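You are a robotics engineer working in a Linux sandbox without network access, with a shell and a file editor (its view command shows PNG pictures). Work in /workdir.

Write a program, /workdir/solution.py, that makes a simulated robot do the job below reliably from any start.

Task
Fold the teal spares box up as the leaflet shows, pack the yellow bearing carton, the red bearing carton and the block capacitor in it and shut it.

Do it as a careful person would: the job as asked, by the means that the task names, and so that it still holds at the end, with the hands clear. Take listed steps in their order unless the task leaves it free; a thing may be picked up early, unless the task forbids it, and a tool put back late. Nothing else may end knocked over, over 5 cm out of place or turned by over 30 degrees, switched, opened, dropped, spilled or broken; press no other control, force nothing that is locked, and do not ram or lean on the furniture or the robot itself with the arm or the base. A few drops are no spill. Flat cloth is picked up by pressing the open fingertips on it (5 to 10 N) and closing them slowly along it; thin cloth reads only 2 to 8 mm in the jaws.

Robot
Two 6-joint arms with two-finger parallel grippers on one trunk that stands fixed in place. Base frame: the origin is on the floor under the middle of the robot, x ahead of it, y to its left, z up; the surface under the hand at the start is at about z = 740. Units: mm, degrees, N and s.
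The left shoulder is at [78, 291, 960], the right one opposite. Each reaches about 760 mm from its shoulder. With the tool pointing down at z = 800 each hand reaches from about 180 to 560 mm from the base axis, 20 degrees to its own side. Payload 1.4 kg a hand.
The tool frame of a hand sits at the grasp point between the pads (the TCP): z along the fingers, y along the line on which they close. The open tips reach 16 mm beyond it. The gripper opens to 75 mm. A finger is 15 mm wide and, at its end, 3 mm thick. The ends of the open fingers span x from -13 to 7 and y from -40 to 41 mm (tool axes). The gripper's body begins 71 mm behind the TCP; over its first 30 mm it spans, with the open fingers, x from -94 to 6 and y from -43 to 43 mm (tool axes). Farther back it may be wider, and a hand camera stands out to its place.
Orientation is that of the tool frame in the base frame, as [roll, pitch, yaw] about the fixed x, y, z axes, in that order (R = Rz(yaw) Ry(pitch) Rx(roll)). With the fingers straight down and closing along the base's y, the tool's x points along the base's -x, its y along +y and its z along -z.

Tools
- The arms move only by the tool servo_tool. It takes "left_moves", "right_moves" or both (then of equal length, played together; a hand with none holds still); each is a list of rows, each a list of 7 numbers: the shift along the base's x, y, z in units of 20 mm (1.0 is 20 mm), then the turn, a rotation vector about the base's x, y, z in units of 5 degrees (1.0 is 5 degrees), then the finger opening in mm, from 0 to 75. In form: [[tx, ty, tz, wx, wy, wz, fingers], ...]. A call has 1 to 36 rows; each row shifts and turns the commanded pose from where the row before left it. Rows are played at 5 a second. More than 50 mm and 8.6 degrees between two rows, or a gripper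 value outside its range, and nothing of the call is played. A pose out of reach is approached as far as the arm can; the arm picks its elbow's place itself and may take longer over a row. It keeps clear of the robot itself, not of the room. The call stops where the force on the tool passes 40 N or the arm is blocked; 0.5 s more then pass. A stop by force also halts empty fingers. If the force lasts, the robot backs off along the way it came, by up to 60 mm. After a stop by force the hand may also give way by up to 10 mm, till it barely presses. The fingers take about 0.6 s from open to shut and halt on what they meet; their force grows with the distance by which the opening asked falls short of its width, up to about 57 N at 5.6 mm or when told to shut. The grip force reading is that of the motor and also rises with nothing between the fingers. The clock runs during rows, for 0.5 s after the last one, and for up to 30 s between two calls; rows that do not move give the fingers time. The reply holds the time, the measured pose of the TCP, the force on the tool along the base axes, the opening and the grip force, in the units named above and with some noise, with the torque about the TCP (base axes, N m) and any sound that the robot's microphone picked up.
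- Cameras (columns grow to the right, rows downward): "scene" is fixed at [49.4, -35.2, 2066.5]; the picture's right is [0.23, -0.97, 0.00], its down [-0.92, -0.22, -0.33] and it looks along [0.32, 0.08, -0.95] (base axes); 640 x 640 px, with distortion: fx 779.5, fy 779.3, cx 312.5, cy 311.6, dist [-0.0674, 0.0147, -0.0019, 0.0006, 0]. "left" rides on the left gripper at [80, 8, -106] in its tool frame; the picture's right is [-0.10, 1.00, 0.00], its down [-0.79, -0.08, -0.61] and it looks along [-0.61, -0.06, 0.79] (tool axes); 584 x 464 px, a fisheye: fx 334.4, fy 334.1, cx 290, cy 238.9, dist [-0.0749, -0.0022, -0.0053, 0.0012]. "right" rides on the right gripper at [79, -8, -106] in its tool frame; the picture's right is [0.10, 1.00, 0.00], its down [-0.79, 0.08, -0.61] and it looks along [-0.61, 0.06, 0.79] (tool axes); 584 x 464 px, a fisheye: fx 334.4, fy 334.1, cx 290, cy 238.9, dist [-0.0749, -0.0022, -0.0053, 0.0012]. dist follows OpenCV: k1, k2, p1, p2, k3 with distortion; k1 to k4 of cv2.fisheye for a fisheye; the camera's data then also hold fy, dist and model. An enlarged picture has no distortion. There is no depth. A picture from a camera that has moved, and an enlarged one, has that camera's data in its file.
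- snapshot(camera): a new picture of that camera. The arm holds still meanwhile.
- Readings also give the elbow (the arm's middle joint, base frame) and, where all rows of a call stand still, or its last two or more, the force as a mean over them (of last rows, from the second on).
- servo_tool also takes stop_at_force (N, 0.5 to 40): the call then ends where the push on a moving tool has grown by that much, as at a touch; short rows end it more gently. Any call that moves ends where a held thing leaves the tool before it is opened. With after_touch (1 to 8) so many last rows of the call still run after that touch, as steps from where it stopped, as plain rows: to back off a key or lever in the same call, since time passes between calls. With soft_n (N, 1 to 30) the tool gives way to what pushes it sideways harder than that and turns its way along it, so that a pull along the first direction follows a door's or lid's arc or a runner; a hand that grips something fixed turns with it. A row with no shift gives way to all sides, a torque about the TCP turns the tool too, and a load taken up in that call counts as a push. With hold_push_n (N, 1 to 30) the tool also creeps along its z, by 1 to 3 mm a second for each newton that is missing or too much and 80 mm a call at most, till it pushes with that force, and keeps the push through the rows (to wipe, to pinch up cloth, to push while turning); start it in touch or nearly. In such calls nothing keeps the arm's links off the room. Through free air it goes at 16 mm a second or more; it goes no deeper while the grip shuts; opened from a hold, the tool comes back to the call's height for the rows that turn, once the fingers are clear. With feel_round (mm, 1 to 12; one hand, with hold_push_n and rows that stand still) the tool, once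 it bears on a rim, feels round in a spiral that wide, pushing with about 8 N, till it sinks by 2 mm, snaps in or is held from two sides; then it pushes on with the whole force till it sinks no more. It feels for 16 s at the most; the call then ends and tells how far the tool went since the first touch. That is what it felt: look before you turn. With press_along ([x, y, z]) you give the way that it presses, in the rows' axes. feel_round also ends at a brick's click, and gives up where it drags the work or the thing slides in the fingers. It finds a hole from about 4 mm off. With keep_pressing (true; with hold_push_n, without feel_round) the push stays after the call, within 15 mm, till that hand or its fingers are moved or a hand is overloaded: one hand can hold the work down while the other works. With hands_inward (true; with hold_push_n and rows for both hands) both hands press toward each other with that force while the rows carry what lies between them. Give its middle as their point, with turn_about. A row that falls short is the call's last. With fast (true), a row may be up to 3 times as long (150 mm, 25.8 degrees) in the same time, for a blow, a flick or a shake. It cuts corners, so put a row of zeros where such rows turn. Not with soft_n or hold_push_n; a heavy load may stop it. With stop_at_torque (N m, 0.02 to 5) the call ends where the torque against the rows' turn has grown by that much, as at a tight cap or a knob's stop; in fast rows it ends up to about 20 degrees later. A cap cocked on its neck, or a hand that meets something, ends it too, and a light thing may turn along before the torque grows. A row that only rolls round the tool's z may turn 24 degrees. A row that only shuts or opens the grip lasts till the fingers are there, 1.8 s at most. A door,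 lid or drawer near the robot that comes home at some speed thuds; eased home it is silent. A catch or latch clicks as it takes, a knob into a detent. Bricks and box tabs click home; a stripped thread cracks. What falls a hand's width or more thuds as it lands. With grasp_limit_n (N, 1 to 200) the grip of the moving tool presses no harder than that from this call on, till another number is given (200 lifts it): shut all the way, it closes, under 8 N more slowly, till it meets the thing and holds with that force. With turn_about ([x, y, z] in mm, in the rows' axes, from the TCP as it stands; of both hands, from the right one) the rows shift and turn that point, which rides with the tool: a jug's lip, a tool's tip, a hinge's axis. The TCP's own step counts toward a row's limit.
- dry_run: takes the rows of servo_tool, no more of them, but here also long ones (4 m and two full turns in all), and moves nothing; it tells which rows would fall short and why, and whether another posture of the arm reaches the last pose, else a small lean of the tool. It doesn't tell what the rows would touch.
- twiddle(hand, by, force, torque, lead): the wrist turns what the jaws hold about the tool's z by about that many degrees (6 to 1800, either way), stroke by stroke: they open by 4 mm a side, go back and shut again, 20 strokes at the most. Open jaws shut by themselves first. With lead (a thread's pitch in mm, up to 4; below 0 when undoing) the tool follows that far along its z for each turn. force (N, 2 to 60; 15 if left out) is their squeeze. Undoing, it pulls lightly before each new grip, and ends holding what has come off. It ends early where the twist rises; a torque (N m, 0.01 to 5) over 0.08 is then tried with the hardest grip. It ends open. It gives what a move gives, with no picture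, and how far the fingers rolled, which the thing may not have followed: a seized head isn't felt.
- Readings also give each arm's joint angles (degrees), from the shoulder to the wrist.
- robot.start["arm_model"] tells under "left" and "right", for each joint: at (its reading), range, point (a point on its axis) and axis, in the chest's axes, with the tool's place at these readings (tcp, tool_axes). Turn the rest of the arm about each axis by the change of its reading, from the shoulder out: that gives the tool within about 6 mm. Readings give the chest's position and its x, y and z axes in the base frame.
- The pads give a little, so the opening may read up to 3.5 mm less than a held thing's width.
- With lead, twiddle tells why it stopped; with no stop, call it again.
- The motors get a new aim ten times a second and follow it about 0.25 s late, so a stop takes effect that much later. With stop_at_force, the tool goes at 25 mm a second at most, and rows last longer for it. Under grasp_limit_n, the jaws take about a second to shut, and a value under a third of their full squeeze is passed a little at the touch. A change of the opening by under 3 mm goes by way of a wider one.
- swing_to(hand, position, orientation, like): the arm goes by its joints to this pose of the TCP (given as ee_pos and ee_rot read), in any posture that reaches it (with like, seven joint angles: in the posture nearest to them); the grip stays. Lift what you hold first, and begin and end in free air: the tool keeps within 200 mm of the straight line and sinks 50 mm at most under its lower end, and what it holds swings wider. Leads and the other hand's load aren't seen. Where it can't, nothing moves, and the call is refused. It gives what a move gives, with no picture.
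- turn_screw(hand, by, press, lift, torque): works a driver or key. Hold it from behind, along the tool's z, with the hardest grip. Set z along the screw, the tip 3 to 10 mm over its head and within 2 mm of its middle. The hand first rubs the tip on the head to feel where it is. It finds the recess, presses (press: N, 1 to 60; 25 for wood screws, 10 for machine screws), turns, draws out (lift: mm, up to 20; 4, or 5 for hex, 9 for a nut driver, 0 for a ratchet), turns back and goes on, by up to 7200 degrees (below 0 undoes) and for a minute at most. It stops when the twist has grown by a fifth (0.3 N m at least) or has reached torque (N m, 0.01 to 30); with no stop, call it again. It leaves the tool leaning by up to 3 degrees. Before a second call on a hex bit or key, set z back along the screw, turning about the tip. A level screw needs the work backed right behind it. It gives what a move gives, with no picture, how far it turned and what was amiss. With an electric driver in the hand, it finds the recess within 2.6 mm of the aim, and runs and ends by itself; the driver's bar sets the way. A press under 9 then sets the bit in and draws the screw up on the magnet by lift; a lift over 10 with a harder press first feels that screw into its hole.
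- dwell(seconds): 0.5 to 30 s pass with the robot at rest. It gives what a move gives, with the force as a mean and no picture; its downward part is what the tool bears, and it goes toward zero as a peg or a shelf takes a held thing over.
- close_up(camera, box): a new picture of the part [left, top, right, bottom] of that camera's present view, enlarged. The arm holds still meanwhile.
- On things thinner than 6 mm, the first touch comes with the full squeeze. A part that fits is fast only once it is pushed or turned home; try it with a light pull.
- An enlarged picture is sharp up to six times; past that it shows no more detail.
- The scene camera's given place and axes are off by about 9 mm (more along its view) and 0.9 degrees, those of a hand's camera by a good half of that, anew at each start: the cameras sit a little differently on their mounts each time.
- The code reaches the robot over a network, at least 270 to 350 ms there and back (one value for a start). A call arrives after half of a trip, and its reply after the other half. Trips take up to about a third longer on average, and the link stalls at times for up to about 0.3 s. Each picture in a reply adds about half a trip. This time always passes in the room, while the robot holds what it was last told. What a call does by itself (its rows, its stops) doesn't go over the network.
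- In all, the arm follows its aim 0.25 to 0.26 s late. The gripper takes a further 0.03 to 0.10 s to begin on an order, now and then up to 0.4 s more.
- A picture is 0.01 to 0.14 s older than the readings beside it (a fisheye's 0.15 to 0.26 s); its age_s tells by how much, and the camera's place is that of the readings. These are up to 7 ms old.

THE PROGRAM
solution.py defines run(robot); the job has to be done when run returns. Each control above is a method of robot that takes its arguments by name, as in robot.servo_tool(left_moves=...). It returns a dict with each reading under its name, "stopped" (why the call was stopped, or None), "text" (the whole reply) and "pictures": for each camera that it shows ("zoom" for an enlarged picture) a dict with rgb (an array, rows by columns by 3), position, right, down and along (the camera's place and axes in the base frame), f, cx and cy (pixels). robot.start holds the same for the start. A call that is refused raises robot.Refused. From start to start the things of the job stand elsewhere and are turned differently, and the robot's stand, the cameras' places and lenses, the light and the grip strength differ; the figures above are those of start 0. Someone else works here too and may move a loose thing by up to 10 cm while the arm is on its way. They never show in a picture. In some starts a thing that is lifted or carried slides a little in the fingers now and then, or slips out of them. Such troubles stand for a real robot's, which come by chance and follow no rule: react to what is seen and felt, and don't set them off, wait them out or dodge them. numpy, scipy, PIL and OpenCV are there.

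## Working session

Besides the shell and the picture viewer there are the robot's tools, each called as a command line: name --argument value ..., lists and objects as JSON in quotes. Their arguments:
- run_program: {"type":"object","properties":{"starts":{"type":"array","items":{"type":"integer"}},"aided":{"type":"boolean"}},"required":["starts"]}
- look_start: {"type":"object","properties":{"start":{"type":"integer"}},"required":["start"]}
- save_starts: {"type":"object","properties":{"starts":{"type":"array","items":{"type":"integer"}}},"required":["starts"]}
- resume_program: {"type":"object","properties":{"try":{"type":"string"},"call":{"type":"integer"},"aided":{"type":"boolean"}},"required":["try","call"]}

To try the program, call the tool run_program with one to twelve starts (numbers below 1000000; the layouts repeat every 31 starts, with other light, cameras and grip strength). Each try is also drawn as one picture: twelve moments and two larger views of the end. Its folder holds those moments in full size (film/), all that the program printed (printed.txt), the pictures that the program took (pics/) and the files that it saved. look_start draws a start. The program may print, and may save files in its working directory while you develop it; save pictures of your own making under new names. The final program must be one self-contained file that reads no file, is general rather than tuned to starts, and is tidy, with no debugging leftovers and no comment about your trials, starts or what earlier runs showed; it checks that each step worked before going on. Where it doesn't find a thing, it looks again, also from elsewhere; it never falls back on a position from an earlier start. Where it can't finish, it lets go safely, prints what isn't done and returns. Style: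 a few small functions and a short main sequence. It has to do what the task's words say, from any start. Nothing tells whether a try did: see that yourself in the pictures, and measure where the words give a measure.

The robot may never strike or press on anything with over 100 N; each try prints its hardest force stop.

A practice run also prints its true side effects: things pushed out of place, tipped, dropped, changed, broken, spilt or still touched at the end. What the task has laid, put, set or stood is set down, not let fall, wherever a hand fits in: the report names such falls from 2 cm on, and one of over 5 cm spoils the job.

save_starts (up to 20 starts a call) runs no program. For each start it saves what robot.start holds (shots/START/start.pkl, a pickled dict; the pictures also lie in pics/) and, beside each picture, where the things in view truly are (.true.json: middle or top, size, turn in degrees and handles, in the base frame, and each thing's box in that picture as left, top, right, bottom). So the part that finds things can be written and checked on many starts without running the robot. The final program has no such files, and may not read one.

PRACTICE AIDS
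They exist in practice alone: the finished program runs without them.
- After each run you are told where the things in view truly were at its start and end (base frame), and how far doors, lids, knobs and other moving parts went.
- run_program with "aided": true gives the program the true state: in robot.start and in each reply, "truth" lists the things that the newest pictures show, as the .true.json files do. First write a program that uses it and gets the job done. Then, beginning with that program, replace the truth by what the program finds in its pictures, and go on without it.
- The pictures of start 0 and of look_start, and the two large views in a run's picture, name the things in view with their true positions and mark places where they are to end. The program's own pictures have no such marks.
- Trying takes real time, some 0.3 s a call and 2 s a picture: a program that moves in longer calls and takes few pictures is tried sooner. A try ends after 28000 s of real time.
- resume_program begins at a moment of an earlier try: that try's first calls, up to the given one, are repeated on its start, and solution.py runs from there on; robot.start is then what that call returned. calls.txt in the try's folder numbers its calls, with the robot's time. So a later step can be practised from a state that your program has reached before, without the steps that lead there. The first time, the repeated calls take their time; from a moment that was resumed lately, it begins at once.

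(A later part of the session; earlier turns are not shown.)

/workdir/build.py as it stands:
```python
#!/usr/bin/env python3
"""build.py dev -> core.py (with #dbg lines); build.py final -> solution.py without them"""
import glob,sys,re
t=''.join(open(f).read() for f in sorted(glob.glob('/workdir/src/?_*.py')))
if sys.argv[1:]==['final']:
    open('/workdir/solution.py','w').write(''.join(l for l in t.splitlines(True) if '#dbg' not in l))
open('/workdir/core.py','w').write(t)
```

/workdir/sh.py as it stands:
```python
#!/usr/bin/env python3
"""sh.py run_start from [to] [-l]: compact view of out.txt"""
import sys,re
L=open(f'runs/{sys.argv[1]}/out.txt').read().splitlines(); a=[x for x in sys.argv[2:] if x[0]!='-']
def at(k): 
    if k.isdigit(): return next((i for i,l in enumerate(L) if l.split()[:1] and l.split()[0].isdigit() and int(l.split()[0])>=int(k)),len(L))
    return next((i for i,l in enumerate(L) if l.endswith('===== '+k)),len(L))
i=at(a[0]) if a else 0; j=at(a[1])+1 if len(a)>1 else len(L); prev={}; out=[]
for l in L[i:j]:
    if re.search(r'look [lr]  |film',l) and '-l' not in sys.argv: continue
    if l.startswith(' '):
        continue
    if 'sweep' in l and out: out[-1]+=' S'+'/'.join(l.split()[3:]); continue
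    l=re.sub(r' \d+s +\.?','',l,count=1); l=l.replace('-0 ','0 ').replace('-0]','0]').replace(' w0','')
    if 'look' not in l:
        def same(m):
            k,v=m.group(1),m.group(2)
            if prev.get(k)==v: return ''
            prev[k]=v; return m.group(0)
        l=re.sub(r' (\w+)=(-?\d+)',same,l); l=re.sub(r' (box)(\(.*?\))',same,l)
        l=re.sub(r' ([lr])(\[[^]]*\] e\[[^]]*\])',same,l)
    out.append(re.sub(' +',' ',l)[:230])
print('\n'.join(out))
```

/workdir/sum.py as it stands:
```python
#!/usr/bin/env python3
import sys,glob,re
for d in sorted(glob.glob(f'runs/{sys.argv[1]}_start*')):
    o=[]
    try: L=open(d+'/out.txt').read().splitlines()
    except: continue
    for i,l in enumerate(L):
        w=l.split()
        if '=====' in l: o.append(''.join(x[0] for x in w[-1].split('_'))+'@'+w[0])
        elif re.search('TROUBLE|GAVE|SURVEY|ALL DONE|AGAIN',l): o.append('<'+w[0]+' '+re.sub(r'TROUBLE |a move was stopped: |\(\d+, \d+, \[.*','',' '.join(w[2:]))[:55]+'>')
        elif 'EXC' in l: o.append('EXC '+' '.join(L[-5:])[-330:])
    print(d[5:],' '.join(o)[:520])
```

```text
truly, parts that move: teal spares box right side turns from 90 (shut) to 0 (open) degrees: -0 at the start, -0.1 to 141.3 on the way, 89.4 at the end; teal spares box right front ear turns from 90 (shut) to 0 (open) degrees: -0 at the start, -14.2 to 155.4 on the way, 89.6 at the end; teal spares box right back ear turns from 90 (shut) to 0 (open) degrees: 0 at the start, -12.4 to 155.2 on the way, 89.4 at the end; teal spares box inner wall turns from 90 (shut) to 0 (open) degrees: 0 at the start, 0 to 109.7 on the way, 89.7 at the end; teal spares box wall top turns from 90 (shut) to 0 (open) degrees: -0 at the start, -0.2 to 97.4 on the way, 89.4 at the end; teal spares box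 front wall turns from 90 (shut) to 0 (open) degrees: -0 at the start, -0.9 to 90.7 on the way, 89.4 at the end; teal spares box right lid wing turns from 90 (shut) to 0 (open) degrees: 0 at the start, 0 to 172 on the way, 92.1 at the end; teal spares box back wall turns from 90 (shut) to 0 (open) degrees: -0 at the start, -3.4 to 90.5 on the way, 87.5 at the end

start 216: the program ran to its end; ended at 952 s after 428 calls; force stops 0; side effects: none; picture: runs/061_start216/film.png
truly, at the start (base frame, mm): teal spares box middle [319.0, -86.0, 741.0], turned -103.0 degrees; bearing carton middle [411.0, 148.0, 748.0], turned -113.0 degrees; teal spares box inside top [320.0, -86.0, 743.0], turned -103.0 degrees; bearing carton middle [548.0, 320.0, 748.0], turned 16.0 degrees; block capacitor middle [657.0, -267.0, 750.0], turned 81.0 degrees; teal spares box right back ear middle [389.0, -206.0, 741.0], turned to 0.0 degrees (shut 90.0, open 0.0); teal spares box back wall middle [412.0, -108.0, 741.0], turned to -0.0 degrees (shut 90.0, open 0.0); teal spares box right side middle [296.0, -184.0, 741.0], turned to -0.0 degrees (shut 90.0, open 0.0); teal spares box right lid wing middle [483.0, -217.0, 741.0], turned to 0.0 degrees (shut 90.0, open 0.0); teal spares box lid middle [500.0, -128.0, 741.0], turned to -0.0 degrees (shut 90.0, open 0.0); teal spares box left side middle [342.0, 12.0, 741.0], turned to -0.0 degrees (shut 90.0, open 0.0); teal spares box right front ear middle [201.0, -162.0, 741.0], turned to -0.0 degrees (shut 90.0, open 0.0); teal spares box left back ear middle [434.0, -10.0, 741.0], turned to 0.0 degrees (shut 90.0, open 0.0); teal spares box front wall middle [225.0, -64.0, 741.0], turned to -0.0 degrees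 (shut 90.0, open 0.0); teal spares box left front ear middle [247.0, 34.0, 741.0], turned to -0.0 degrees (shut 90.0, open 0.0); teal spares box wall top middle [199.0, -58.0, 741.0], turned to -0.0 degrees (shut 90.0, open 0.0)
truly, at the end (base frame, mm): teal spares box middle [358.0, 88.0, 741.0], turned -175.0 degrees; teal spares box inside top [358.0, 87.0, 743.0], turned -175.0 degrees; teal spares box wall top middle [352.0, 157.0, 790.0], turned to 89.1 degrees (shut 90.0, open 0.0); teal spares box front wall middle [351.0, 160.0, 766.0], turned to 89.4 degrees (shut 90.0, open 0.0); teal spares box inner wall middle [352.0, 153.0, 766.0], turned to 90.1 degrees (shut 90.0, open 0.0); teal spares box left front ear middle [399.0, 161.0, 766.0], turned to 89.6 degrees (shut 90.0, open 0.0); teal spares box lid middle [359.0, 81.0, 787.0], turned to 94.3 degrees (shut 90.0, open 0.0); teal spares box right side middle [282.0, 81.0, 766.0], turned to 89.5 degrees (shut 90.0, open 0.0); teal spares box right lid wing middle [288.0, 77.0, 769.0], turned to 94.0 degrees (shut 90.0, open 0.0); teal spares box left side middle [435.0, 96.0, 766.0], turned to 89.5 degrees (shut 90.0, open 0.0); teal spares box left lid wing middle [429.0, 91.0, 769.0], turned to 93.0 degrees (shut 90.0, open 0.0); teal spares box right back ear middle [315.0, 16.0, 766.0], turned to 89.4 degrees (shut 90.0, open 0.0); teal spares box back wall middle [365.0, 16.0, 766.0], turned to 87.5 degrees (shut 90.0, open 0.0); teal spares box left back ear middle [414.0, 25.0, 766.0], turned to 89.4 degrees (shut 90.0, open 0.0); box leaflet middle [755.0, 234.0, 873.0], turned -90.0 degrees
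truly, parts that move: teal spares box right back ear turns from 90 (shut) to 0 (open) degrees: 0 at the start, -17.3 to 155.7 on the way, 89.4 at the end; teal spares box back wall turns from 90 (shut) to 0 (open) degrees: -0 at the start, -0.7 to 90.5 on the way, 87.5 at the end; teal spares box right side turns from 90 (shut) to 0 (open) degrees: -0 at the start, -0 to 142.5 on the way, 89.5 at the end; teal spares box right lid wing turns from 90 (shut) to 0 (open) degrees: 0 at the start, 0 to 172 on the way, 94 at the end; teal spares box lid turns from 90 (shut) to 0 (open) degrees: -0 at the start, -0.3 to 94.3 on the way, 94.3 at the end; teal spares box left side turns from 90 (shut) to 0 (open) degrees: -0 at the start, -0.1 to 145.1 on the way, 89.5 at the end; teal spares box right front ear turns from 90 (shut) to 0 (open) degrees: -0 at the start, -17.9 to 155.4 on the way, 89.6 at the end; teal spares box left back ear turns from 90 (shut) to 0 (open) degrees: 0 at the start, -24.9 to 155.3 on the way, 89.4 at the end

start 217: the program ran to its end; ended at 968 s after 429 calls; force stops 0; side effects: none; picture: runs/061_start217/film.png
truly, at the start (base frame, mm): teal spares box middle [426.0, -35.0, 741.0], turned -70.0 degrees; bearing carton middle [488.0, 198.0, 748.0], turned -161.0 degrees; teal spares box inside top [428.0, -35.0, 743.0], turned -70.0 degrees; bearing carton middle [477.0, 281.0, 748.0], turned 140.0 degrees; block capacitor middle [535.0, -254.0, 750.0], turned 168.0 degrees; teal spares box left side middle [392.0, 59.0, 741.0], turned to -0.0 degrees (shut 90.0, open 0.0); teal spares box left back ear middle [482.0, 91.0, 741.0], turned to 0.0 degrees (shut 90.0, open 0.0); teal spares box inner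 wall middle [285.0, -86.0, 741.0], turned to 0.0 degrees (shut 90.0, open 0.0); teal spares box left front ear middle [300.0, 26.0, 741.0], turned to -0.0 degrees (shut 90.0, open 0.0); teal spares box wall top middle [310.0, -77.0, 741.0], turned to -0.0 degrees (shut 90.0, open 0.0); teal spares box front wall middle [336.0, -68.0, 741.0], turned to -0.0 degrees (shut 90.0, open 0.0); teal spares box right front ear middle [369.0, -163.0, 741.0], turned to -0.0 degrees (shut 90.0, open 0.0); teal spares box left lid wing middle [574.0, 114.0, 741.0], turned to 0.0 degrees (shut 90.0, open 0.0); teal spares box back wall middle [516.0, -3.0, 741.0], turned to -0.0 degrees (shut 90.0, open 0.0); teal spares box right side middle [460.0, -130.0, 741.0], turned to -0.0 degrees (shut 90.0, open 0.0); teal spares box lid middle [601.0, 28.0, 741.0], turned to 0.0 degrees (shut 90.0, open 0.0)
truly, at the end (base frame, mm): teal spares box middle [362.0, 88.0, 741.0], turned -178.0 degrees; teal spares box inside top [362.0, 87.0, 743.0], turned -178.0 degrees; teal spares box wall top middle [359.0, 157.0, 790.0], turned to 88.8 degrees (shut 90.0, open 0.0); teal spares box front wall middle [359.0, 160.0, 766.0], turned to 89.4 degrees (shut 90.0, open 0.0); teal spares box inner wall middle [359.0, 153.0, 766.0], turned to 90.3 degrees (shut 90.0, open 0.0); teal spares box lid flap middle [359.0, 148.0, 766.0], turned to 85.6 degrees (shut 90.0, open 0.0); teal spares box left front ear middle [407.0, 158.0, 766.0], turned to 89.6 degrees (shut 90.0, open 0.0); teal spares box lid middle [362.0, 81.0, 788.0], turned to 94.1 degrees (shut 90.0, open 0.0); teal spares box right side middle [285.0, 85.0, 766.0], turned to 89.5 degrees (shut 90.0, open 0.0); teal spares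 box right lid wing middle [291.0, 81.0, 770.0], turned to 93.2 degrees (shut 90.0, open 0.0); teal spares box left lid wing middle [433.0, 86.0, 770.0], turned to 93.4 degrees (shut 90.0, open 0.0); teal spares box left side middle [438.0, 91.0, 766.0], turned to 89.5 degrees (shut 90.0, open 0.0); teal spares box right back ear middle [315.0, 18.0, 766.0], turned to 89.4 degrees (shut 90.0, open 0.0); teal spares box back wall middle [364.0, 16.0, 766.0], turned to 87.5 degrees (shut 90.0, open 0.0); teal spares box left back ear middle [414.0, 22.0, 766.0], turned to 89.4 degrees (shut 90.0, open 0.0); box leaflet middle [712.0, 352.0, 873.0], turned -88.0 degrees
truly, parts that move: teal spares box left side turns from 90 (shut) to 0 (open) degrees: -0 at the start, -0.1 to 144.6 on the way, 89.5 at the end; teal spares box left back ear turns from 90 (shut) to 0 (open) degrees: 0 at the start, -23.5 to 155.3 on the way, 89.4 at the end; teal spares box inner wall turns from 90 (shut) to 0 (open) degrees: 0 at the start, 0 to 110.8 on the way, 90.3 at the end; teal spares box left front ear turns from 90 (shut) to 0 (open) degrees: -0 at the start, -23.6 to 153.3 on the way, 89.6 at the end; teal spares box wall top turns from 90 (shut) to 0 (open) degrees: -0 at the start, -0.2 to 97.5 on the way, 88.8 at the end; teal spares box front wall turns from 90 (shut) to 0 (open) degrees: -0 at the start, -2.5 to 90.7 on the way, 89.4 at the end; teal spares box right front ear turns from 90 (shut) to 0 (open) degrees: -0 at the start, -19.6 to 155.6 on the way, 89.6 at the end; teal spares box left lid wing turns from 90 (shut) to 0 (open) degrees: 0 at the start, 0 to 172 on the way, 93.4 at the end

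start 218: the program ran to its end; ended at 989 s after 440 calls; force stops 0; side effects: none; picture: runs/061_start218/film.png
truly, at the start (base frame, mm): teal spares box middle [337.0, -52.0, 741.0], turned 176.0 degrees; bearing carton middle [315.0, 234.0, 748.0], turned -95.0 degrees; teal spares box inside top [337.0, -53.0, 743.0], turned 176.0 degrees; bearing carton middle [486.0, 214.0, 748.0], turned -85.0 degrees; block capacitor middle [556.0, -289.0, 750.0], turned -105.0 degrees; teal spares box inner wall middle [347.0, 98.0, 741.0], turned to 0.0 degrees (shut 90.0, open 0.0); teal spares box wall top middle [345.0, 71.0, 741.0], turned to -0.0 degrees (shut 90.0, open 0.0); teal spares box front wall middle [343.0, 44.0, 741.0], turned to -0.0 degrees (shut 90.0, open 0.0); teal spares box right front ear middle [243.0, 52.0, 741.0], turned to -0.0 degrees (shut 90.0, open 0.0); teal spares box left front ear middle [444.0, 39.0, 741.0], turned to -0.0 degrees (shut 90.0, open 0.0); teal spares box right side middle [237.0, -45.0, 741.0], turned to -0.0 degrees (shut 90.0, open 0.0); teal spares box right back ear middle [231.0, -140.0, 741.0], turned to 0.0 degrees (shut 90.0, open 0.0); teal spares box back wall middle [331.0, -147.0, 741.0], turned to -0.0 degrees (shut 90.0, open 0.0); teal spares box left side middle [438.0, -58.0, 741.0], turned to -0.0 degrees (shut 90.0, open 0.0); teal spares box right lid wing middle [235.0, -235.0, 741.0], turned to 0.0 degrees (shut 90.0, open 0.0); teal spares box lid middle [325.0, -237.0, 741.0], turned to 0.0 degrees (shut 90.0, open 0.0)
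truly, at the end (base frame, mm): teal spares box middle [359.0, 84.0, 741.0], turned -176.0 degrees; bearing carton middle [390.0, 102.0, 751.0], turned -86.0 degrees; teal spares box wall top middle [354.0, 153.0, 790.0], turned to 88.6 degrees (shut 90.0, open 0.0); teal spares box front wall middle [354.0, 156.0, 766.0], turned to 89.4 degrees (shut 90.0, open 0.0); teal spares box inner wall middle [355.0, 149.0, 766.0], turned to 90.6 degrees (shut 90.0, open 0.0); teal spares box left front ear middle [402.0, 156.0, 766.0], turned to 89.6 degrees (shut 90.0, open 0.0); teal spares box lid middle [359.0, 77.0, 788.0], turned to 93.9 degrees (shut 90.0, open 0.0); teal spares box right side middle [282.0, 79.0, 766.0], turned to 89.4 degrees (shut 90.0, open 0.0); teal spares box right lid wing middle [288.0, 75.0, 770.0], turned to 92.1 degrees (shut 90.0, open 0.0); teal spares box left side middle [435.0, 89.0, 766.0], turned to 89.4 degrees (shut 90.0, open 0.0); teal spares box right back ear middle [314.0, 13.0, 766.0], turned to 89.4 degrees (shut 90.0, open 0.0); teal spares box back wall middle [363.0, 12.0, 766.0], turned to 87.5 degrees (shut 90.0, open 0.0); teal spares box left back ear middle [413.0, 19.0, 766.0], turned to 89.4 degrees (shut 90.0, open 0.0); box leaflet middle [751.0, 179.0, 873.0], turned -91.0 degrees
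truly, parts that move: teal spares box inner wall turns from 90 (shut) to 0 (open) degrees: 0 at the start, 0 to 104.8 on the way, 90.6 at the end; teal spares box wall top turns from 90 (shut) to 0 (open) degrees: -0 at the start, -0.3 to 97.6 on the way, 88.6 at the end; teal spares box front wall turns from 90 (shut) to 0 (open) degrees: -0 at the start, -0.8 to 90.8 on the way, 89.4 at the end; teal spares box right front ear turns from 90 (shut) to 0 (open) degrees: -0 at the start, -13.5 to 155.1 on the way, 89.6 at the end; teal spares box left front ear turns from 90 (shut) to 0 (open) degrees: -0 at the start, -25.8 to 152.8 on the way, 89.6 at the end; teal spares box right side turns from 90 (shut) to 0 (open) degrees: -0 at the start, -0 to 141 on the way, 89.4 at the end; teal spares box right back ear turns from 90 (shut) to 0 (open) degrees: 0 at the start, -11.8 to 154.9 on the way, 89.4 at the end; teal spares box back wall turns from 90 (shut) to 0 (open) degrees: -0 at the start, -1 to 90.5 on the way, 87.5 at the end

start 219: the program ran to its end; ended at 1010 s after 440 calls; force stops 0; side effects: none; picture: runs/061_start219/film.png
truly, at the start (base frame, mm): teal spares box middle [372.0, -83.0, 741.0], turned -165.0 degrees; bearing carton middle [370.0, 264.0, 748.0], turned -143.0 degrees; teal spares box inside top [373.0, -85.0, 743.0], turned -165.0 degrees; bearing carton middle [503.0, 168.0, 748.0], turned -81.0 degrees; block capacitor middle [595.0, -90.0, 750.0], turned 53.0 degrees; teal spares box right side middle [275.0, -109.0, 741.0], turned to -0.0 degrees (shut 90.0, open 0.0); teal spares box right front ear middle [250.0, -15.0, 741.0], turned to -0.0 degrees (shut 90.0, open 0.0); teal spares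 box inner wall middle [333.0, 62.0, 741.0], turned to 0.0 degrees (shut 90.0, open 0.0); teal spares box front wall middle [347.0, 9.0, 741.0], turned to -0.0 degrees (shut 90.0, open 0.0); teal spares box wall top middle [340.0, 36.0, 741.0], turned to -0.0 degrees (shut 90.0, open 0.0); teal spares box right back ear middle [300.0, -201.0, 741.0], turned to 0.0 degrees (shut 90.0, open 0.0); teal spares box back wall middle [398.0, -175.0, 741.0], turned to -0.0 degrees (shut 90.0, open 0.0); teal spares box left front ear middle [444.0, 37.0, 741.0], turned to -0.0 degrees (shut 90.0, open 0.0); teal spares box left side middle [470.0, -57.0, 741.0], turned to -0.0 degrees (shut 90.0, open 0.0); teal spares box right lid wing middle [335.0, -289.0, 741.0], turned to 0.0 degrees (shut 90.0, open 0.0); teal spares box left back ear middle [494.0, -148.0, 741.0], turned to 0.0 degrees (shut 90.0, open 0.0)
truly, at the end (base frame, mm): teal spares box middle [360.0, 93.0, 741.0], turned -173.0 degrees; teal spares box wall top middle [351.0, 161.0, 790.0], turned to 89.0 degrees (shut 90.0, open 0.0); teal spares box front wall middle [351.0, 164.0, 766.0], turned to 89.4 degrees (shut 90.0, open 0.0); teal spares box inner wall middle [352.0, 157.0, 766.0], turned to 90.1 degrees (shut 90.0, open 0.0); teal spares box left front ear middle [398.0, 166.0, 766.0], turned to 89.6 degrees (shut 90.0, open 0.0); teal spares box lid middle [361.0, 86.0, 788.0], turned to 93.7 degrees (shut 90.0, open 0.0); teal spares box right lid wing middle [289.0, 79.0, 770.0], turned to 92.2 degrees (shut 90.0, open 0.0); teal spares box right side middle [283.0, 83.0, 766.0], turned to 89.4 degrees (shut 90.0, open 0.0); teal spares box left side middle [436.0, 102.0, 766.0], turned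 to 89.4 degrees (shut 90.0, open 0.0); teal spares box right back ear middle [319.0, 19.0, 766.0], turned to 89.4 degrees (shut 90.0, open 0.0); teal spares box back wall middle [368.0, 20.0, 766.0], turned to 87.4 degrees (shut 90.0, open 0.0); teal spares box left back ear middle [417.0, 31.0, 766.0], turned to 89.4 degrees (shut 90.0, open 0.0); box leaflet middle [674.0, 203.0, 873.0], turned -94.0 degrees
truly, parts that move: teal spares box right side turns from 90 (shut) to 0 (open) degrees: -0 at the start, -0 to 142.6 on the way, 89.4 at the end; teal spares box right front ear turns from 90 (shut) to 0 (open) degrees: -0 at the start, -18.2 to 155.1 on the way, 89.6 at the end; teal spares box inner wall turns from 90 (shut) to 0 (open) degrees: 0 at the start, 0 to 111 on the way, 90.1 at the end; teal spares box front wall turns from 90 (shut) to 0 (open) degrees: -0 at the start, -1.3 to 90.7 on the way, 89.4 at the end; teal spares box wall top turns from 90 (shut) to 0 (open) degrees: -0 at the start, -0.2 to 97.7 on the way, 89 at the end; teal spares box right back ear turns from 90 (shut) to 0 (open) degrees: 0 at the start, -18 to 155.4 on the way, 89.4 at the end; teal spares box back wall turns from 90 (shut) to 0 (open) degrees: -0 at the start, -1.4 to 90.5 on the way, 87.4 at the end; teal spares box left front ear turns from 90 (shut) to 0 (open) degrees: -0 at the start, -26.6 to 154.5 on the way, 89.6 at the end

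start 220: the program ran to its end; ended at 1035 s after 462 calls; force stops 1, the hardest at 40 N; side effects: none; picture: runs/061_start220/film.png
truly, at the start (base frame, mm): teal spares box middle [350.0, -139.0, 741.0], turned -38.0 degrees; bearing carton middle [588.0, 133.0, 748.0], turned 49.0 degrees; teal spares box inside top [351.0, -138.0, 743.0], turned -38.0 degrees; bearing carton middle [298.0, 204.0, 748.0], turned 45.0 degrees; block capacitor middle [705.0, -292.0, 750.0], turned -10.0 degrees; teal spares box left lid wing middle [394.0, 66.0, 741.0], turned to 0.0 degrees (shut 90.0, open 0.0); teal spares box right side middle [430.0, -201.0, 741.0], turned to -0.0 degrees (shut 90.0, open 0.0); teal spares box front wall middle [291.0, -215.0, 741.0], turned to -0.0 degrees (shut 90.0, open 0.0); teal spares box left back ear middle [329.0, -2.0, 741.0], turned to 0.0 degrees (shut 90.0, open 0.0); teal spares box wall top middle [275.0, -237.0, 741.0], turned to -0.0 degrees (shut 90.0, open 0.0); teal spares box right front ear middle [370.0, -278.0, 741.0], turned to -0.0 degrees (shut 90.0, open 0.0); teal spares box back wall middle [408.0, -63.0, 741.0], turned to -0.0 degrees (shut 90.0, open 0.0); teal spares box inner wall middle [258.0, -258.0, 741.0], turned to 0.0 degrees (shut 90.0, open 0.0); teal spares box left side middle [270.0, -78.0, 741.0], turned to -0.0 degrees (shut 90.0, open 0.0); teal spares box right back ear middle [488.0, -125.0, 741.0], turned to 0.0 degrees (shut 90.0, open 0.0); teal spares box left front ear middle [211.0, -155.0, 741.0], turned to -0.0 degrees (shut 90.0, open 0.0)
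truly, at the end (base frame, mm): teal spares box middle [360.0, 101.0, 741.0], turned -174.0 degrees; bearing carton middle [328.0, 113.0, 751.0], turned 95.0 degrees; teal spares box inside top [360.0, 99.0, 743.0], turned -174.0 degrees; bearing carton middle [387.0, 122.0, 751.0], turned -86.0 degrees; teal spares box wall top middle [352.0, 169.0, 790.0], turned to 89.0 degrees (shut 90.0, open 0.0); teal spares box front wall middle [352.0, 172.0, 766.0], turned to 89.4 degrees (shut 90.0, open 0.0); teal spares box inner wall middle [353.0, 165.0, 766.0], turned to 90.1 degrees (shut 90.0, open 0.0); teal spares box right front ear middle [305.0, 163.0, 766.0], turned to 89.6 degrees (shut 90.0, open 0.0); teal spares box lid middle [360.0, 94.0, 787.0], turned to 94.7 degrees (shut 90.0, open 0.0); teal spares box right side middle [283.0, 92.0, 766.0], turned to 89.8 degrees (shut 90.0, open 0.0); teal spares box right lid wing middle [289.0, 88.0, 769.0], turned to 91.6 degrees (shut 90.0, open 0.0); teal spares box left side middle [436.0, 109.0, 766.0], turned to 89.6 degrees (shut 90.0, open 0.0); teal spares box left lid wing middle [430.0, 103.0, 769.0], turned to 94.9 degrees (shut 90.0, open 0.0); teal spares box right back ear middle [318.0, 27.0, 766.0], turned to 89.4 degrees (shut 90.0, open 0.0); teal spares box back wall middle [367.0, 28.0, 766.0], turned to 87.5 degrees (shut 90.0, open 0.0); teal spares box left back ear middle [416.0, 38.0, 766.0], turned to 89.4 degrees (shut 90.0, open 0.0)
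truly, parts that move: teal spares box left lid wing turns from 90 (shut) to 0 (open) degrees: 0 at the start, 0 to 172 on the way, 94.9 at the end; teal spares box right side turns from 90 (shut) to 0 (open) degrees: -0 at the start, -0.1 to 143.4 on the way, 89.8 at the end; teal spares box front wall turns from 90 (shut) to 0 (open) degrees: -0 at the start, -1.7 to 90.7 on the way, 89.4 at the end; teal spares box left back ear turns from 90 (shut) to 0 (open) degrees: 0 at the start, -24.2 to 154.5 on the way, 89.4 at the end; teal spares box wall top turns from 90 (shut) to 0 (open) degrees: -0 at the start, -0.3 to 98.4 on the way, 89 at the end; teal spares box right front ear turns from 90 (shut) to 0 (open) degrees: -0 at the start, -20.6 to 155.6 on the way, 89.6 at the end; teal spares box back wall turns from 90 (shut) to 0 (open) degrees: -0 at the start, -0.8 to 90.5 on the way, 87.5 at the end; teal spares box inner wall turns from 90 (shut) to 0 (open) degrees: 0 at the start, 0 to 110.9 on the way, 90.1 at the end

start 221: the program ran to its end; ended at 967 s after 421 calls; force stops 0; side effects: none; picture: runs/061_start221/film.png
truly, at the start (base frame, mm): teal spares box middle [298.0, 12.0, 741.0], turned -89.0 degrees; bearing carton middle [424.0, 192.0, 748.0], turned 143.0 degrees; teal spares box inside top [300.0, 12.0, 743.0], turned -89.0 degrees; bearing carton middle [545.0, 183.0, 748.0], turned 20.0 degrees; block capacitor middle [391.0, -162.0, 750.0], turned -67.0 degrees; teal spares box right side middle [300.0, -89.0, 741.0], turned to -0.0 degrees (shut 90.0, open 0.0); teal spares box left back ear middle [392.0, 114.0, 741.0], turned to 0.0 degrees (shut 90.0, open 0.0); teal spares box left side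 middle [297.0, 112.0, 741.0], turned to -0.0 degrees (shut 90.0, open 0.0); teal spares box right back ear middle [395.0, -87.0, 741.0], turned to 0.0 degrees (shut 90.0, open 0.0); teal spares box right front ear middle [203.0, -91.0, 741.0], turned to -0.0 degrees (shut 90.0, open 0.0); teal spares box left lid wing middle [486.0, 105.0, 741.0], turned to 0.0 degrees (shut 90.0, open 0.0); teal spares box back wall middle [394.0, 13.0, 741.0], turned to -0.0 degrees (shut 90.0, open 0.0); teal spares box front wall middle [203.0, 10.0, 741.0], turned to -0.0 degrees (shut 90.0, open 0.0); teal spares box left front ear middle [199.0, 110.0, 741.0], turned to -0.0 degrees (shut 90.0, open 0.0); teal spares box right lid wing middle [489.0, -75.0, 741.0], turned to 0.0 degrees (shut 90.0, open 0.0); teal spares box wall top middle [175.0, 9.0, 741.0], turned to -0.0 degrees (shut 90.0, open 0.0)
truly, at the end (base frame, mm): teal spares box middle [355.0, 87.0, 741.0], turned -175.0 degrees; bearing carton middle [324.0, 99.0, 751.0], turned -82.0 degrees; teal spares box inside top [355.0, 86.0, 743.0], turned -175.0 degrees; teal spares box wall top middle [350.0, 156.0, 790.0], turned to 88.3 degrees (shut 90.0, open 0.0); teal spares box front wall middle [349.0, 159.0, 766.0], turned to 89.4 degrees (shut 90.0, open 0.0); teal spares box inner wall middle [350.0, 152.0, 766.0], turned to 90.8 degrees (shut 90.0, open 0.0); teal spares box left front ear middle [397.0, 160.0, 766.0], turned to 89.6 degrees (shut 90.0, open 0.0); teal spares box lid middle [356.0, 80.0, 787.0], turned to 95.0 degrees (shut 90.0, open 0.0); teal spares box right side middle [279.0, 81.0, 766.0], turned to 89.7 degrees (shut 90.0, open 0.0); teal spares box right lid wing middle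 [285.0, 77.0, 768.0], turned to 92.7 degrees (shut 90.0, open 0.0); teal spares box left side middle [432.0, 94.0, 766.0], turned to 89.7 degrees (shut 90.0, open 0.0); teal spares box left lid wing middle [426.0, 88.0, 768.0], turned to 93.6 degrees (shut 90.0, open 0.0); teal spares box right back ear middle [311.0, 15.0, 766.0], turned to 89.5 degrees (shut 90.0, open 0.0); teal spares box back wall middle [361.0, 15.0, 766.0], turned to 87.5 degrees (shut 90.0, open 0.0); teal spares box left back ear middle [410.0, 23.0, 766.0], turned to 89.4 degrees (shut 90.0, open 0.0); box leaflet middle [704.0, 355.0, 873.0], turned -87.0 degrees
truly, parts that move: teal spares box right side turns from 90 (shut) to 0 (open) degrees: -0 at the start, -0 to 142.4 on the way, 89.7 at the end; teal spares box left back ear turns from 90 (shut) to 0 (open) degrees: 0 at the start, -22.5 to 155.8 on the way, 89.4 at the end; teal spares box left side turns from 90 (shut) to 0 (open) degrees: -0 at the start, -0.1 to 144.2 on the way, 89.7 at the end; teal spares box right back ear turns from 90 (shut) to 0 (open) degrees: 0 at the start, -17.5 to 155.2 on the way, 89.5 at the end; teal spares box right front ear turns from 90 (shut) to 0 (open) degrees: -0 at the start, -17.5 to 155.6 on the way, 89.6 at the end; teal spares box left lid wing turns from 90 (shut) to 0 (open) degrees: 0 at the start, 0 to 172 on the way, 93.6 at the end; teal spares box back wall turns from 90 (shut) to 0 (open) degrees: -0 at the start, -2 to 90.5 on the way, 87.5 at the end; teal spares box front wall turns from 90 (shut) to 0 (open) degrees: -0 at the start, -1.7 to 90.7 on the way, 89.4 at the end

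start 222: the program ran to its end; ended at 990 s after 438 calls; force stops 0; side effects: none; picture: runs/061_start222/film.png
truly, at the start (base frame, mm): teal spares box middle [311.0, 77.0, 741.0], turned -117.0 degrees; bearing carton middle [379.0, 251.0, 748.0], turned 69.0 degrees; teal spares box inside top [312.0, 76.0, 743.0], turned -117.0 degrees; bearing carton middle [510.0, 153.0, 748.0], turned -88.0 degrees; block capacitor middle [515.0, -317.0, 750.0], turned -54.0 degrees; teal spares box left side middle [357.0, 166.0, 741.0], turned to -0.0 degrees (shut 90.0, open 0.0); teal spares box right side middle [265.0, -13.0, 741.0], turned to -0.0 degrees (shut 90.0, open 0.0); teal spares box right back ear middle [350.0, -56.0, 741.0], turned to 0.0 degrees (shut 90.0, open 0.0); teal spares box left back ear middle [441.0, 123.0, 741.0], turned to 0.0 degrees (shut 90.0, open 0.0); teal spares box left front ear middle [270.0, 211.0, 741.0], turned to -0.0 degrees (shut 90.0, open 0.0); teal spares box right front ear middle [178.0, 31.0, 741.0], turned to -0.0 degrees (shut 90.0, open 0.0); teal spares box back wall middle [396.0, 33.0, 741.0], turned to -0.0 degrees (shut 90.0, open 0.0); teal spares box front wall middle [225.0, 120.0, 741.0], turned to -0.0 degrees (shut 90.0, open 0.0); teal spares box wall top middle [201.0, 133.0, 741.0], turned to -0.0 degrees (shut 90.0, open 0.0); teal spares box right lid wing middle [438.0, -90.0, 741.0], turned to 0.0 degrees (shut 90.0, open 0.0); teal spares box inner wall middle [177.0, 145.0, 741.0], turned to 0.0 degrees (shut 90.0, open 0.0)
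truly, at the end (base frame, mm): teal spares box middle [366.0, 95.0, 741.0], turned -175.0 degrees; bearing carton middle [331.0, 111.0, 751.0], turned -85.0 degrees; teal spares box inside top [366.0, 93.0, 743.0], turned -175.0 degrees; bearing carton middle [392.0, 112.0, 751.0], turned -87.0 degrees; teal spares box wall top middle [360.0, 163.0, 790.0], turned to 88.9 degrees (shut 90.0, open 0.0); teal spares box front wall middle [360.0, 166.0, 766.0], turned to 89.4 degrees (shut 90.0, open 0.0); teal spares box inner wall middle [360.0, 159.0, 766.0], turned to 90.3 degrees (shut 90.0, open 0.0); teal spares box left front ear middle [408.0, 167.0, 766.0], turned to 89.6 degrees (shut 90.0, open 0.0); teal spares box lid middle [366.0, 88.0, 788.0], turned to 93.8 degrees (shut 90.0, open 0.0); teal spares box right side middle [289.0, 88.0, 766.0], turned to 89.4 degrees (shut 90.0, open 0.0); teal spares box right lid wing middle [295.0, 84.0, 770.0], turned to 90.6 degrees (shut 90.0, open 0.0); teal spares box left lid wing middle [437.0, 96.0, 770.0], turned to 93.6 degrees (shut 90.0, open 0.0); teal spares box left side middle [442.0, 101.0, 766.0], turned to 89.4 degrees (shut 90.0, open 0.0); teal spares box right back ear middle [322.0, 22.0, 766.0], turned to 89.4 degrees (shut 90.0, open 0.0); teal spares box back wall middle [372.0, 22.0, 766.0], turned to 87.5 degrees (shut 90.0, open 0.0); teal spares box left back ear middle [421.0, 31.0, 766.0], turned to 89.4 degrees (shut 90.0, open 0.0)
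truly, parts that move: teal spares box left side turns from 90 (shut) to 0 (open) degrees: -0 at the start, -0 to 143.6 on the way, 89.4 at the end; teal spares box right side turns from 90 (shut) to 0 (open) degrees: -0 at the start, -0 to 142.9 on the way, 89.4 at the end; teal spares box right back ear turns from 90 (shut) to 0 (open) degrees: 0 at the start, -17 to 155.4 on the way, 89.4 at the end; teal spares box left back ear turns from 90 (shut) to 0 (open) degrees: 0 at the start, -20.7 to 155.1 on the way, 89.4 at the end; teal spares box left front ear turns from 90 (shut) to 0 (open) degrees: -0 at the start, -20.7 to 153.5 on the way, 89.6 at the end; teal spares box right front ear turns from 90 (shut) to 0 (open) degrees: -0 at the start, -19.3 to 155.4 on the way, 89.6 at the end; teal spares box back wall turns from 90 (shut) to 0 (open) degrees: -0 at the start, -0.8 to 90.5 on the way, 87.5 at the end; teal spares box front wall turns from 90 (shut) to 0 (open) degrees: -0 at the start, -4.8 to 90.7 on the way, 89.4 at the end

start 223: the program ran to its end; ended at 1003 s after 439 calls; force stops 0; side effects: none; picture: runs/061_start223/film.png
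truly, at the start (base frame, mm): teal spares box middle [363.0, -48.0, 741.0], turned -108.0 degrees; bearing carton middle [486.0, 194.0, 748.0], turned -75.0 degrees; teal spares box inside top [364.0, -49.0, 743.0], turned -108.0 degrees; bearing carton middle [450.0, 261.0, 748.0], turned -13.0 degrees; block capacitor middle [470.0, -304.0, 750.0], turned 48.0 degrees; teal spares box right side middle [331.0, -144.0, 741.0], turned to -0.0 degrees (shut 90.0, open 0.0); teal spares box right back ear middle [421.0, -173.0, 741.0], turned to 0.0 degrees (shut 90.0, open 0.0); teal spares box right front ear middle [238.0, -113.0, 741.0], turned to -0.0 degrees (shut 90.0, open 0.0); teal spares box back wall middle [454.0, -78.0, 741.0], turned to -0.0 degrees (shut 90.0, open 0.0); teal spares box right lid wing middle [514.0, -193.0, 741.0], turned to 0.0 degrees (shut 90.0, open 0.0); teal spares box front wall middle [272.0, -18.0, 741.0], turned to -0.0 degrees (shut 90.0, open 0.0); teal spares box lid middle [539.0, -107.0, 741.0], turned to 0.0 degrees (shut 90.0, open 0.0); teal spares box wall top middle [246.0, -9.0, 741.0], turned to -0.0 degrees (shut 90.0, open 0.0); teal spares box inner wall middle [220.0, -1.0, 741.0], turned to 0.0 degrees (shut 90.0, open 0.0); teal spares box left side middle [394.0, 48.0, 741.0], turned to -0.0 degrees (shut 90.0, open 0.0); teal spares box left back ear middle [485.0, 17.0, 741.0], turned to 0.0 degrees (shut 90.0, open 0.0)
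truly, at the end (base frame, mm): teal spares box middle [370.0, 98.0, 741.0], turned -176.0 degrees; bearing carton middle [339.0, 113.0, 751.0], turned -176.0 degrees; teal spares box inside top [370.0, 96.0, 743.0], turned -176.0 degrees; teal spares box wall top middle [364.0, 166.0, 790.0], turned to 88.1 degrees (shut 90.0, open 0.0); teal spares box front wall middle [364.0, 169.0, 766.0], turned to 89.4 degrees (shut 90.0, open 0.0); teal spares box inner wall middle [365.0, 162.0, 766.0], turned to 91.0 degrees (shut 90.0, open 0.0); teal spares box lid flap middle [365.0, 158.0, 767.0], turned to 85.7 degrees (shut 90.0, open 0.0); teal spares box left front ear middle [412.0, 170.0, 766.0], turned to 89.6 degrees (shut 90.0, open 0.0); teal spares box lid middle [370.0, 91.0, 788.0], turned to 94.0 degrees (shut 90.0, open 0.0); teal spares box right side middle [293.0, 92.0, 766.0], turned to 89.6 degrees (shut 90.0, open 0.0); teal spares box right lid wing middle [299.0, 88.0, 770.0], turned to 91.6 degrees (shut 90.0, open 0.0); teal spares box left lid wing middle [441.0, 99.0, 770.0], turned to 92.4 degrees (shut 90.0, open 0.0); teal spares box left side middle [446.0, 104.0, 766.0], turned to 89.5 degrees (shut 90.0, open 0.0); teal spares box right back ear middle [325.0, 26.0, 766.0], turned to 89.4 degrees (shut 90.0, open 0.0); teal spares box back wall middle [375.0, 25.0, 766.0], turned to 87.5 degrees (shut 90.0, open 0.0); teal spares box left back ear middle [424.0, 33.0, 766.0], turned to 89.4 degrees (shut 90.0, open 0.0)
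truly, parts that move: teal spares box right side turns from 90 (shut) to 0 (open) degrees: -0 at the start, -0 to 143 on the way, 89.6 at the end; teal spares box right back ear turns from 90 (shut) to 0 (open) degrees: 0 at the start, -19.2 to 155.7 on the way, 89.4 at the end; teal spares box right front ear turns from 90 (shut) to 0 (open) degrees: -0 at the start, -19.4 to 155.4 on the way, 89.6 at the end; teal spares box back wall turns from 90 (shut) to 0 (open) degrees: -0 at the start, -1.3 to 90.5 on the way, 87.5 at the end; teal spares box right lid wing turns from 90 (shut) to 0 (open) degrees: 0 at the start, 0 to 170.2 on the way, 91.6 at the end; teal spares box front wall turns from 90 (shut) to 0 (open) degrees: -0 at the start, -3.4 to 90.7 on the way, 89.4 at the end; teal spares box lid turns from 90 (shut) to 0 (open) degrees: 0 at the start, -0.3 to 94 on the way, 94 at the end; teal spares box wall top turns from 90 (shut) to 0 (open) degrees: -0 at the start, -0.3 to 97.6 on the way, 88.1 at the end

start 243: the program ran to its end; ended at 1027 s after 451 calls; force stops 0; side effects: none; picture: runs/061_start243/film.png
truly, at the start (base frame, mm): teal spares box middle [324.0, -62.0, 741.0], turned -88.0 degrees; bearing carton middle [445.0, 252.0, 748.0], turned 147.0 degrees; teal spares box inside top [326.0, -62.0, 743.0], turned -88.0 degrees; bearing carton middle [433.0, 146.0, 748.0], turned 50.0 degrees; block capacitor middle [558.0, -224.0, 750.0], turned 92.0 degrees; teal spares box left back ear middle [415.0, 42.0, 741.0], turned to 0.0 degrees (shut 90.0, open 0.0); teal spares box left side middle [320.0, 39.0, 741.0], turned to -0.0 degrees (shut 90.0, open 0.0); teal spares box front wall middle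 [229.0, -66.0, 741.0], turned to -0.0 degrees (shut 90.0, open 0.0); teal spares box wall top middle [201.0, -67.0, 741.0], turned to -0.0 degrees (shut 90.0, open 0.0); teal spares box right front ear middle [231.0, -166.0, 741.0], turned to -0.0 degrees (shut 90.0, open 0.0); teal spares box inner wall middle [174.0, -68.0, 741.0], turned to 0.0 degrees (shut 90.0, open 0.0); teal spares box left lid wing middle [510.0, 36.0, 741.0], turned to 0.0 degrees (shut 90.0, open 0.0); teal spares box left front ear middle [223.0, 34.0, 741.0], turned to -0.0 degrees (shut 90.0, open 0.0); teal spares box right side middle [328.0, -163.0, 741.0], turned to -0.0 degrees (shut 90.0, open 0.0); teal spares box back wall middle [420.0, -58.0, 741.0], turned to -0.0 degrees (shut 90.0, open 0.0); teal spares box right back ear middle [424.0, -158.0, 741.0], turned to 0.0 degrees (shut 90.0, open 0.0)
truly, at the end (base frame, mm): teal spares box middle [356.0, 83.0, 741.0], turned -178.0 degrees; bearing carton middle [325.0, 98.0, 751.0], turned 180.0 degrees; bearing carton middle [386.0, 99.0, 751.0], turned 4.0 degrees; teal spares box wall top middle [354.0, 152.0, 790.0], turned to 88.2 degrees (shut 90.0, open 0.0); teal spares box front wall middle [354.0, 155.0, 766.0], turned to 89.4 degrees (shut 90.0, open 0.0); teal spares box inner wall middle [354.0, 148.0, 766.0], turned to 90.9 degrees (shut 90.0, open 0.0); teal spares box left front ear middle [401.0, 153.0, 766.0], turned to 89.6 degrees (shut 90.0, open 0.0); teal spares box lid middle [356.0, 76.0, 788.0], turned to 94.0 degrees (shut 90.0, open 0.0); teal spares box right side middle [280.0, 81.0, 766.0], turned to 89.5 degrees (shut 90.0, open 0.0); teal spares box right lid wing middle [285.0, 76.0,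 770.0], turned to 93.1 degrees (shut 90.0, open 0.0); teal spares box left side middle [433.0, 86.0, 766.0], turned to 89.5 degrees (shut 90.0, open 0.0); teal spares box right back ear middle [309.0, 13.0, 766.0], turned to 89.4 degrees (shut 90.0, open 0.0); teal spares box back wall middle [359.0, 11.0, 766.0], turned to 87.5 degrees (shut 90.0, open 0.0); teal spares box left back ear middle [408.0, 16.0, 766.0], turned to 89.4 degrees (shut 90.0, open 0.0); box leaflet middle [708.0, 232.0, 873.0], turned -80.0 degrees
truly, parts that move: teal spares box left back ear turns from 90 (shut) to 0 (open) degrees: 0 at the start, -21.6 to 154.5 on the way, 89.4 at the end; teal spares box left side turns from 90 (shut) to 0 (open) degrees: -0 at the start, -0.1 to 143.9 on the way, 89.5 at the end; teal spares box front wall turns from 90 (shut) to 0 (open) degrees: -0 at the start, -0.4 to 90.7 on the way, 89.4 at the end; teal spares box wall top turns from 90 (shut) to 0 (open) degrees: -0 at the start, -0.3 to 97.4 on the way, 88.2 at the end; teal spares box right front ear turns from 90 (shut) to 0 (open) degrees: -0 at the start, -20.5 to 155.8 on the way, 89.6 at the end; teal spares box inner wall turns from 90 (shut) to 0 (open) degrees: 0 at the start, -0.1 to 110.7 on the way, 90.9 at the end; teal spares box left lid wing turns from 90 (shut) to 0 (open) degrees: 0 at the start, 0 to 172 on the way, 91.8 at the end; teal spares box left front ear turns from 90 (shut) to 0 (open) degrees: -0 at the start, -21.6 to 155.3 on the way, 89.6 at the end
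```

```bash
cd /workdir; ./build.py final; ls runs | tail -1; ./sum.py $(ls runs | tail -1 | cut -c1-3) | cut -c1-260
```

```text
061_start243
061_start213 b@17 rs@84 ls@135 lbe@156 rbe@169 lfe@182 rfe@195 fw@237 lw@287 rw@319 <342 AGAIN> f@354 y@366 r@378 bc@390 l@442 <442 ALL DONE>
061_start214 b@13 <53 a hand could not get where it should (106, 0.0, [3])> rs@118 ls@160 lbe@180 rbe@193 lfe@206 rfe@219 fw@259 lw@298 rw@330 f@354 y@366 r@378 bc@390 l@448 <448 ALL DONE>
061_start215 b@12 rs@98 ls@140 lbe@160 rbe@173 lfe@186 rfe@199 fw@241 lw@281 rw@311 f@335 y@347 r@359 bc@371 l@425 <425 ALL DONE>
061_start216 b@13 rs@86 ls@128 lbe@148 rbe@161 lfe@174 rfe@187 fw@228 lw@267 rw@299 <324 AGAIN> f@336 y@348 r@360 bc@372 l@426 <426 ALL DONE>
061_start217 b@12 rs@90 ls@132 lbe@152 rbe@165 lfe@178 rfe@191 fw@233 lw@273 rw@305 f@330 y@344 r@358 bc@370 l@427 <427 ALL DONE>
061_start218 b@13 rs@103 ls@145 lbe@165 rbe@178 lfe@191 rfe@204 fw@245 lw@283 rw@324 f@348 y@362 r@374 bc@386 l@438 <438 ALL DONE>
061_start219 b@13 rs@92 ls@133 lbe@153 rbe@166 lfe@179 rfe@192 fw@235 lw@274 rw@314 f@347 y@361 r@373 bc@385 l@438 <438 ALL DONE>
061_start220 b@13 <80 stopped in row 5 (right hand): the force on the tool pa> rs@118 ls@160 lbe@180 rbe@193 lfe@206 rfe@219 fw@261 lw@303 rw@333 f@357 y@369 r@383 <389 stopped in row 8 (right hand): the held thing left the > <393 AGAIN> bc@407 l@460 <460 ALL 
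061_start221 b@12 rs@87 ls@129 lbe@149 rbe@162 lfe@175 rfe@188 fw@229 lw@268 rw@299 f@323 y@335 r@347 bc@361 l@419 <419 ALL DONE>
061_start222 b@12 rs@90 ls@132 lbe@152 rbe@165 lfe@178 rfe@191 fw@233 lw@271 rw@303 <329 AGAIN> f@341 y@355 r@367 bc@379 l@436 <436 ALL DONE>
061_start223 b@13 rs@94 ls@136 lbe@156 rbe@169 lfe@182 rfe@195 fw@236 lw@286 rw@318 f@342 y@356 r@368 bc@380 l@437 <437 ALL DONE>
061_start243 b@13 rs@102 ls@145 lbe@166 rbe@179 lfe@192 rfe@205 fw@246 lw@284 rw@316 f@349 y@361 <366 the red bearing carton was not gripped (136, 2.1, [34])> <368 AGAIN> r@382 bc@394 l@449 <449 ALL DONE>
```

```bash
cd /workdir; cp -r src tmp/src_061; for r in runs/061_*; do echo $r $(grep leaflet $r/out.txt | cut -c1-120) $(grep "look l" $r/out.txt | tail -1 | grep -oE "(bw|lid|flap)=[0-9]+"); done; ./sh.py 061_start214 49 56 | cut -c1-260; ./sh.py 061_start220 384 400 | cut -c1-200;  ./sh.py 061_start243 361 372 | cut -c1-200
```

```text
runs/061_start213 442 956s leaflet (24, 689.0, 237.0, -91.0) bw=88 lid=93 flap=86
runs/061_start214 448 1026s leaflet (355, 733.0, 287.0, -73.0) bw=87 lid=93 flap=86
runs/061_start215 425 928s leaflet (19, 745.0, 250.0, -90.0) bw=87 lid=92 flap=86
runs/061_start216 426 942s leaflet (29, 755.0, 234.0, -90.0) bw=88 lid=93 flap=86
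runs/061_start217 427 960s leaflet (24, 712.0, 352.0, -88.0) bw=88 lid=93 flap=86
runs/061_start218 438 980s leaflet (364, 751.0, 179.0, -91.0) bw=88 lid=92 flap=86
runs/061_start219 438 1002s leaflet (22, 675.0, 201.0, -94.0) (362, 674.0, 203.0, -94.0) bw=87 lid=92 flap=86
runs/061_start220 460 1027s leaflet (14, 796.0, 181.0, -92.0) bw=88 lid=93 flap=86
runs/061_start221 419 958s leaflet (15, 704.0, 355.0, -87.0) bw=88 lid=93 flap=86
runs/061_start222 436 982s leaflet (18, 686.0, 277.0, -93.0) bw=88 lid=93 flap=86
runs/061_start223 437 995s leaflet (20, 699.0, 301.0, -93.0) bw=88 lid=93 flap=86
runs/061_start243 449 1018s leaflet (20, 708.0, 232.0, -80.0) bw=88 lid=92 flap=86
49 l[-3 99 43] e[-3 -1 0] r[224 -1 43] e[-1 -1 0] box(296,-258,1,12,t0) 
50look l 127 0.9 [21] [306.9 -265.5 11.0] off [-0.8 1.7 -3.4 -1.6 -0.9 1.8] 
51look r 106 0.0 [3] [311.0 -264.4 11.5] off [-0.7 0.5 -1.5 -1.1 1.6 0.3] 
52 l[-6 98 11] e[-2 -1 0] r[224 -1 11] e[-1 -1 -1] 
53 l[-4 96 8] e[-1 -3 5] F[0 0 -14] r[225 -2 7] e[0 -2 4] F[0 0 -14] box(296,-258,0,12,t0) left hand out of reach, approached as far as the arm can: row 5 (row 5: the arm would meet the robot's body; short by 15.0 mm and 2.0 degre
53w: [184.8, 93.3, 1103.7]
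left hand out of reach, approached as far as the arm can: row 5 (row 5: the arm would meet the robot's body; short by 15.0 mm and 2.0 degrees)
right_ee_pos: [513.8, -213.5, 75
53TROUBLE a hand could not get where it should (106, 0.0, [3])
55 l[2 58 124] e[6 -39 39] w12 r[242 -3 107] e[17 -1 22] w12 box(296,-258,1,12,t0) 
56look l 160 0.5 [10] [309.8 -262.3 11.6] off [-0.4 1.8 -3.1 -1.7 -0.9 1.6] 
384 r[478 1 68] e[-2 1 1] w74 l[-206 -5 144] e[-1 0 -1] w75 box(359,96,0,-81,t0) wt=89 fw=89 iw=90 lfe=90 rfe=90 lf=61 ls=90 rs=90 rbe=88 lbe=88 
385spot block capacitor right 91.4 [410.1 -388.7 168.0] [424 -373 750 168 0]
386 r[475 -5 31] e[-3 1 1] w74 rlw=92 llw=96 
387 r[476 -5 6] e[-2 1 1] w74 
388 r[475 -6 4] e[-3 0 -1] w46 
389 r[398 -3 35] e[361 -3 -33] w17 stopped in row 8 (right hand): the held thing left the tool; the commanded pose is now the measured one 
389TROUBLE a move was stopped: stopped in row 8 (right hand): the held thing left the tool; the commanded pose is now the measured one (107, 2.3, [28])
391 l[-208 -7 143] e[-2 -2 -1] w75 r[398 -3 84] e[0 0 -1] w29 
392spot block capacitor left 0 [0.0 0.0 0.0] [422 -361 750 8 0]
393spot block capacitor right 93.5 [409.7 -374.9 6.0] [422 -361 750 8 0]
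393AGAIN
393move block capacitor right 10 71.5 [363.9 50.0 747.3]
396 r[465 -5 66] e[1 0 0] w75 l[-206 -5 146] e[0 0 1] w75 
397spot block capacitor right 90.9 [408.8 -377.1 3.0] [422 -361 750 8 0]
398 r[468 -7 30] e[1 -1 0] w75 
399 r[467 -7 4] e[0 -1 -1] w75 
400 r[467 -7 3] e[0 -1 -2] w47 
361spot yellow bearing carton left 82.0 [327.3 90.9 102.0] [324 83 751 3 0]
361===== yellow
361move red bearing carton left 10 50.6 [384.9 104.1 747.3]
362 l[-243 24 66] e[1 -2 0] w75 r[368 -66 144] e[-2 -2 -1] w75 box(356,72,0,-86,t0) wt=89 fw=89 lfe=90 iw=90 lf=63 rfe=90 rlw=94 ls=90 rs=90 llw=92 
363spot red bearing carton left 95.6 [368.3 334.1 6.0] [379 314 748 95 0]
364 l[-248 33 31] e[0 -3 0] w75 
365 l[-248 35 4] e[0 -2 -1] w75 
366 l[-248 33 3] e[0 -3 -2] 
366TROUBLE the red bearing carton was not gripped (136, 2.1, [34])
368 l[-247 31 85] e[1 -2 0] w12 r[367 -68 143] e[-1 -1 -1] w75 
368AGAIN
368move red bearing carton left 10 56.6 [384.9 104.1 747.3]
369 l[-248 34 66] e[0 -2 0] w75 r[369 -65 145] e[0 -1 0] w75 
370spot red bearing carton left 95.7 [407.4 368.7 6.0] [419 348 748 95 0]
371 l[-277 77 65] e[1 -2 -2] w75 r[369 -65 145] e[-1 -1 0] w75 
372spot red bearing carton left 96.5 [406.3 369.6 96.0] [419 348 748 95 0]
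```

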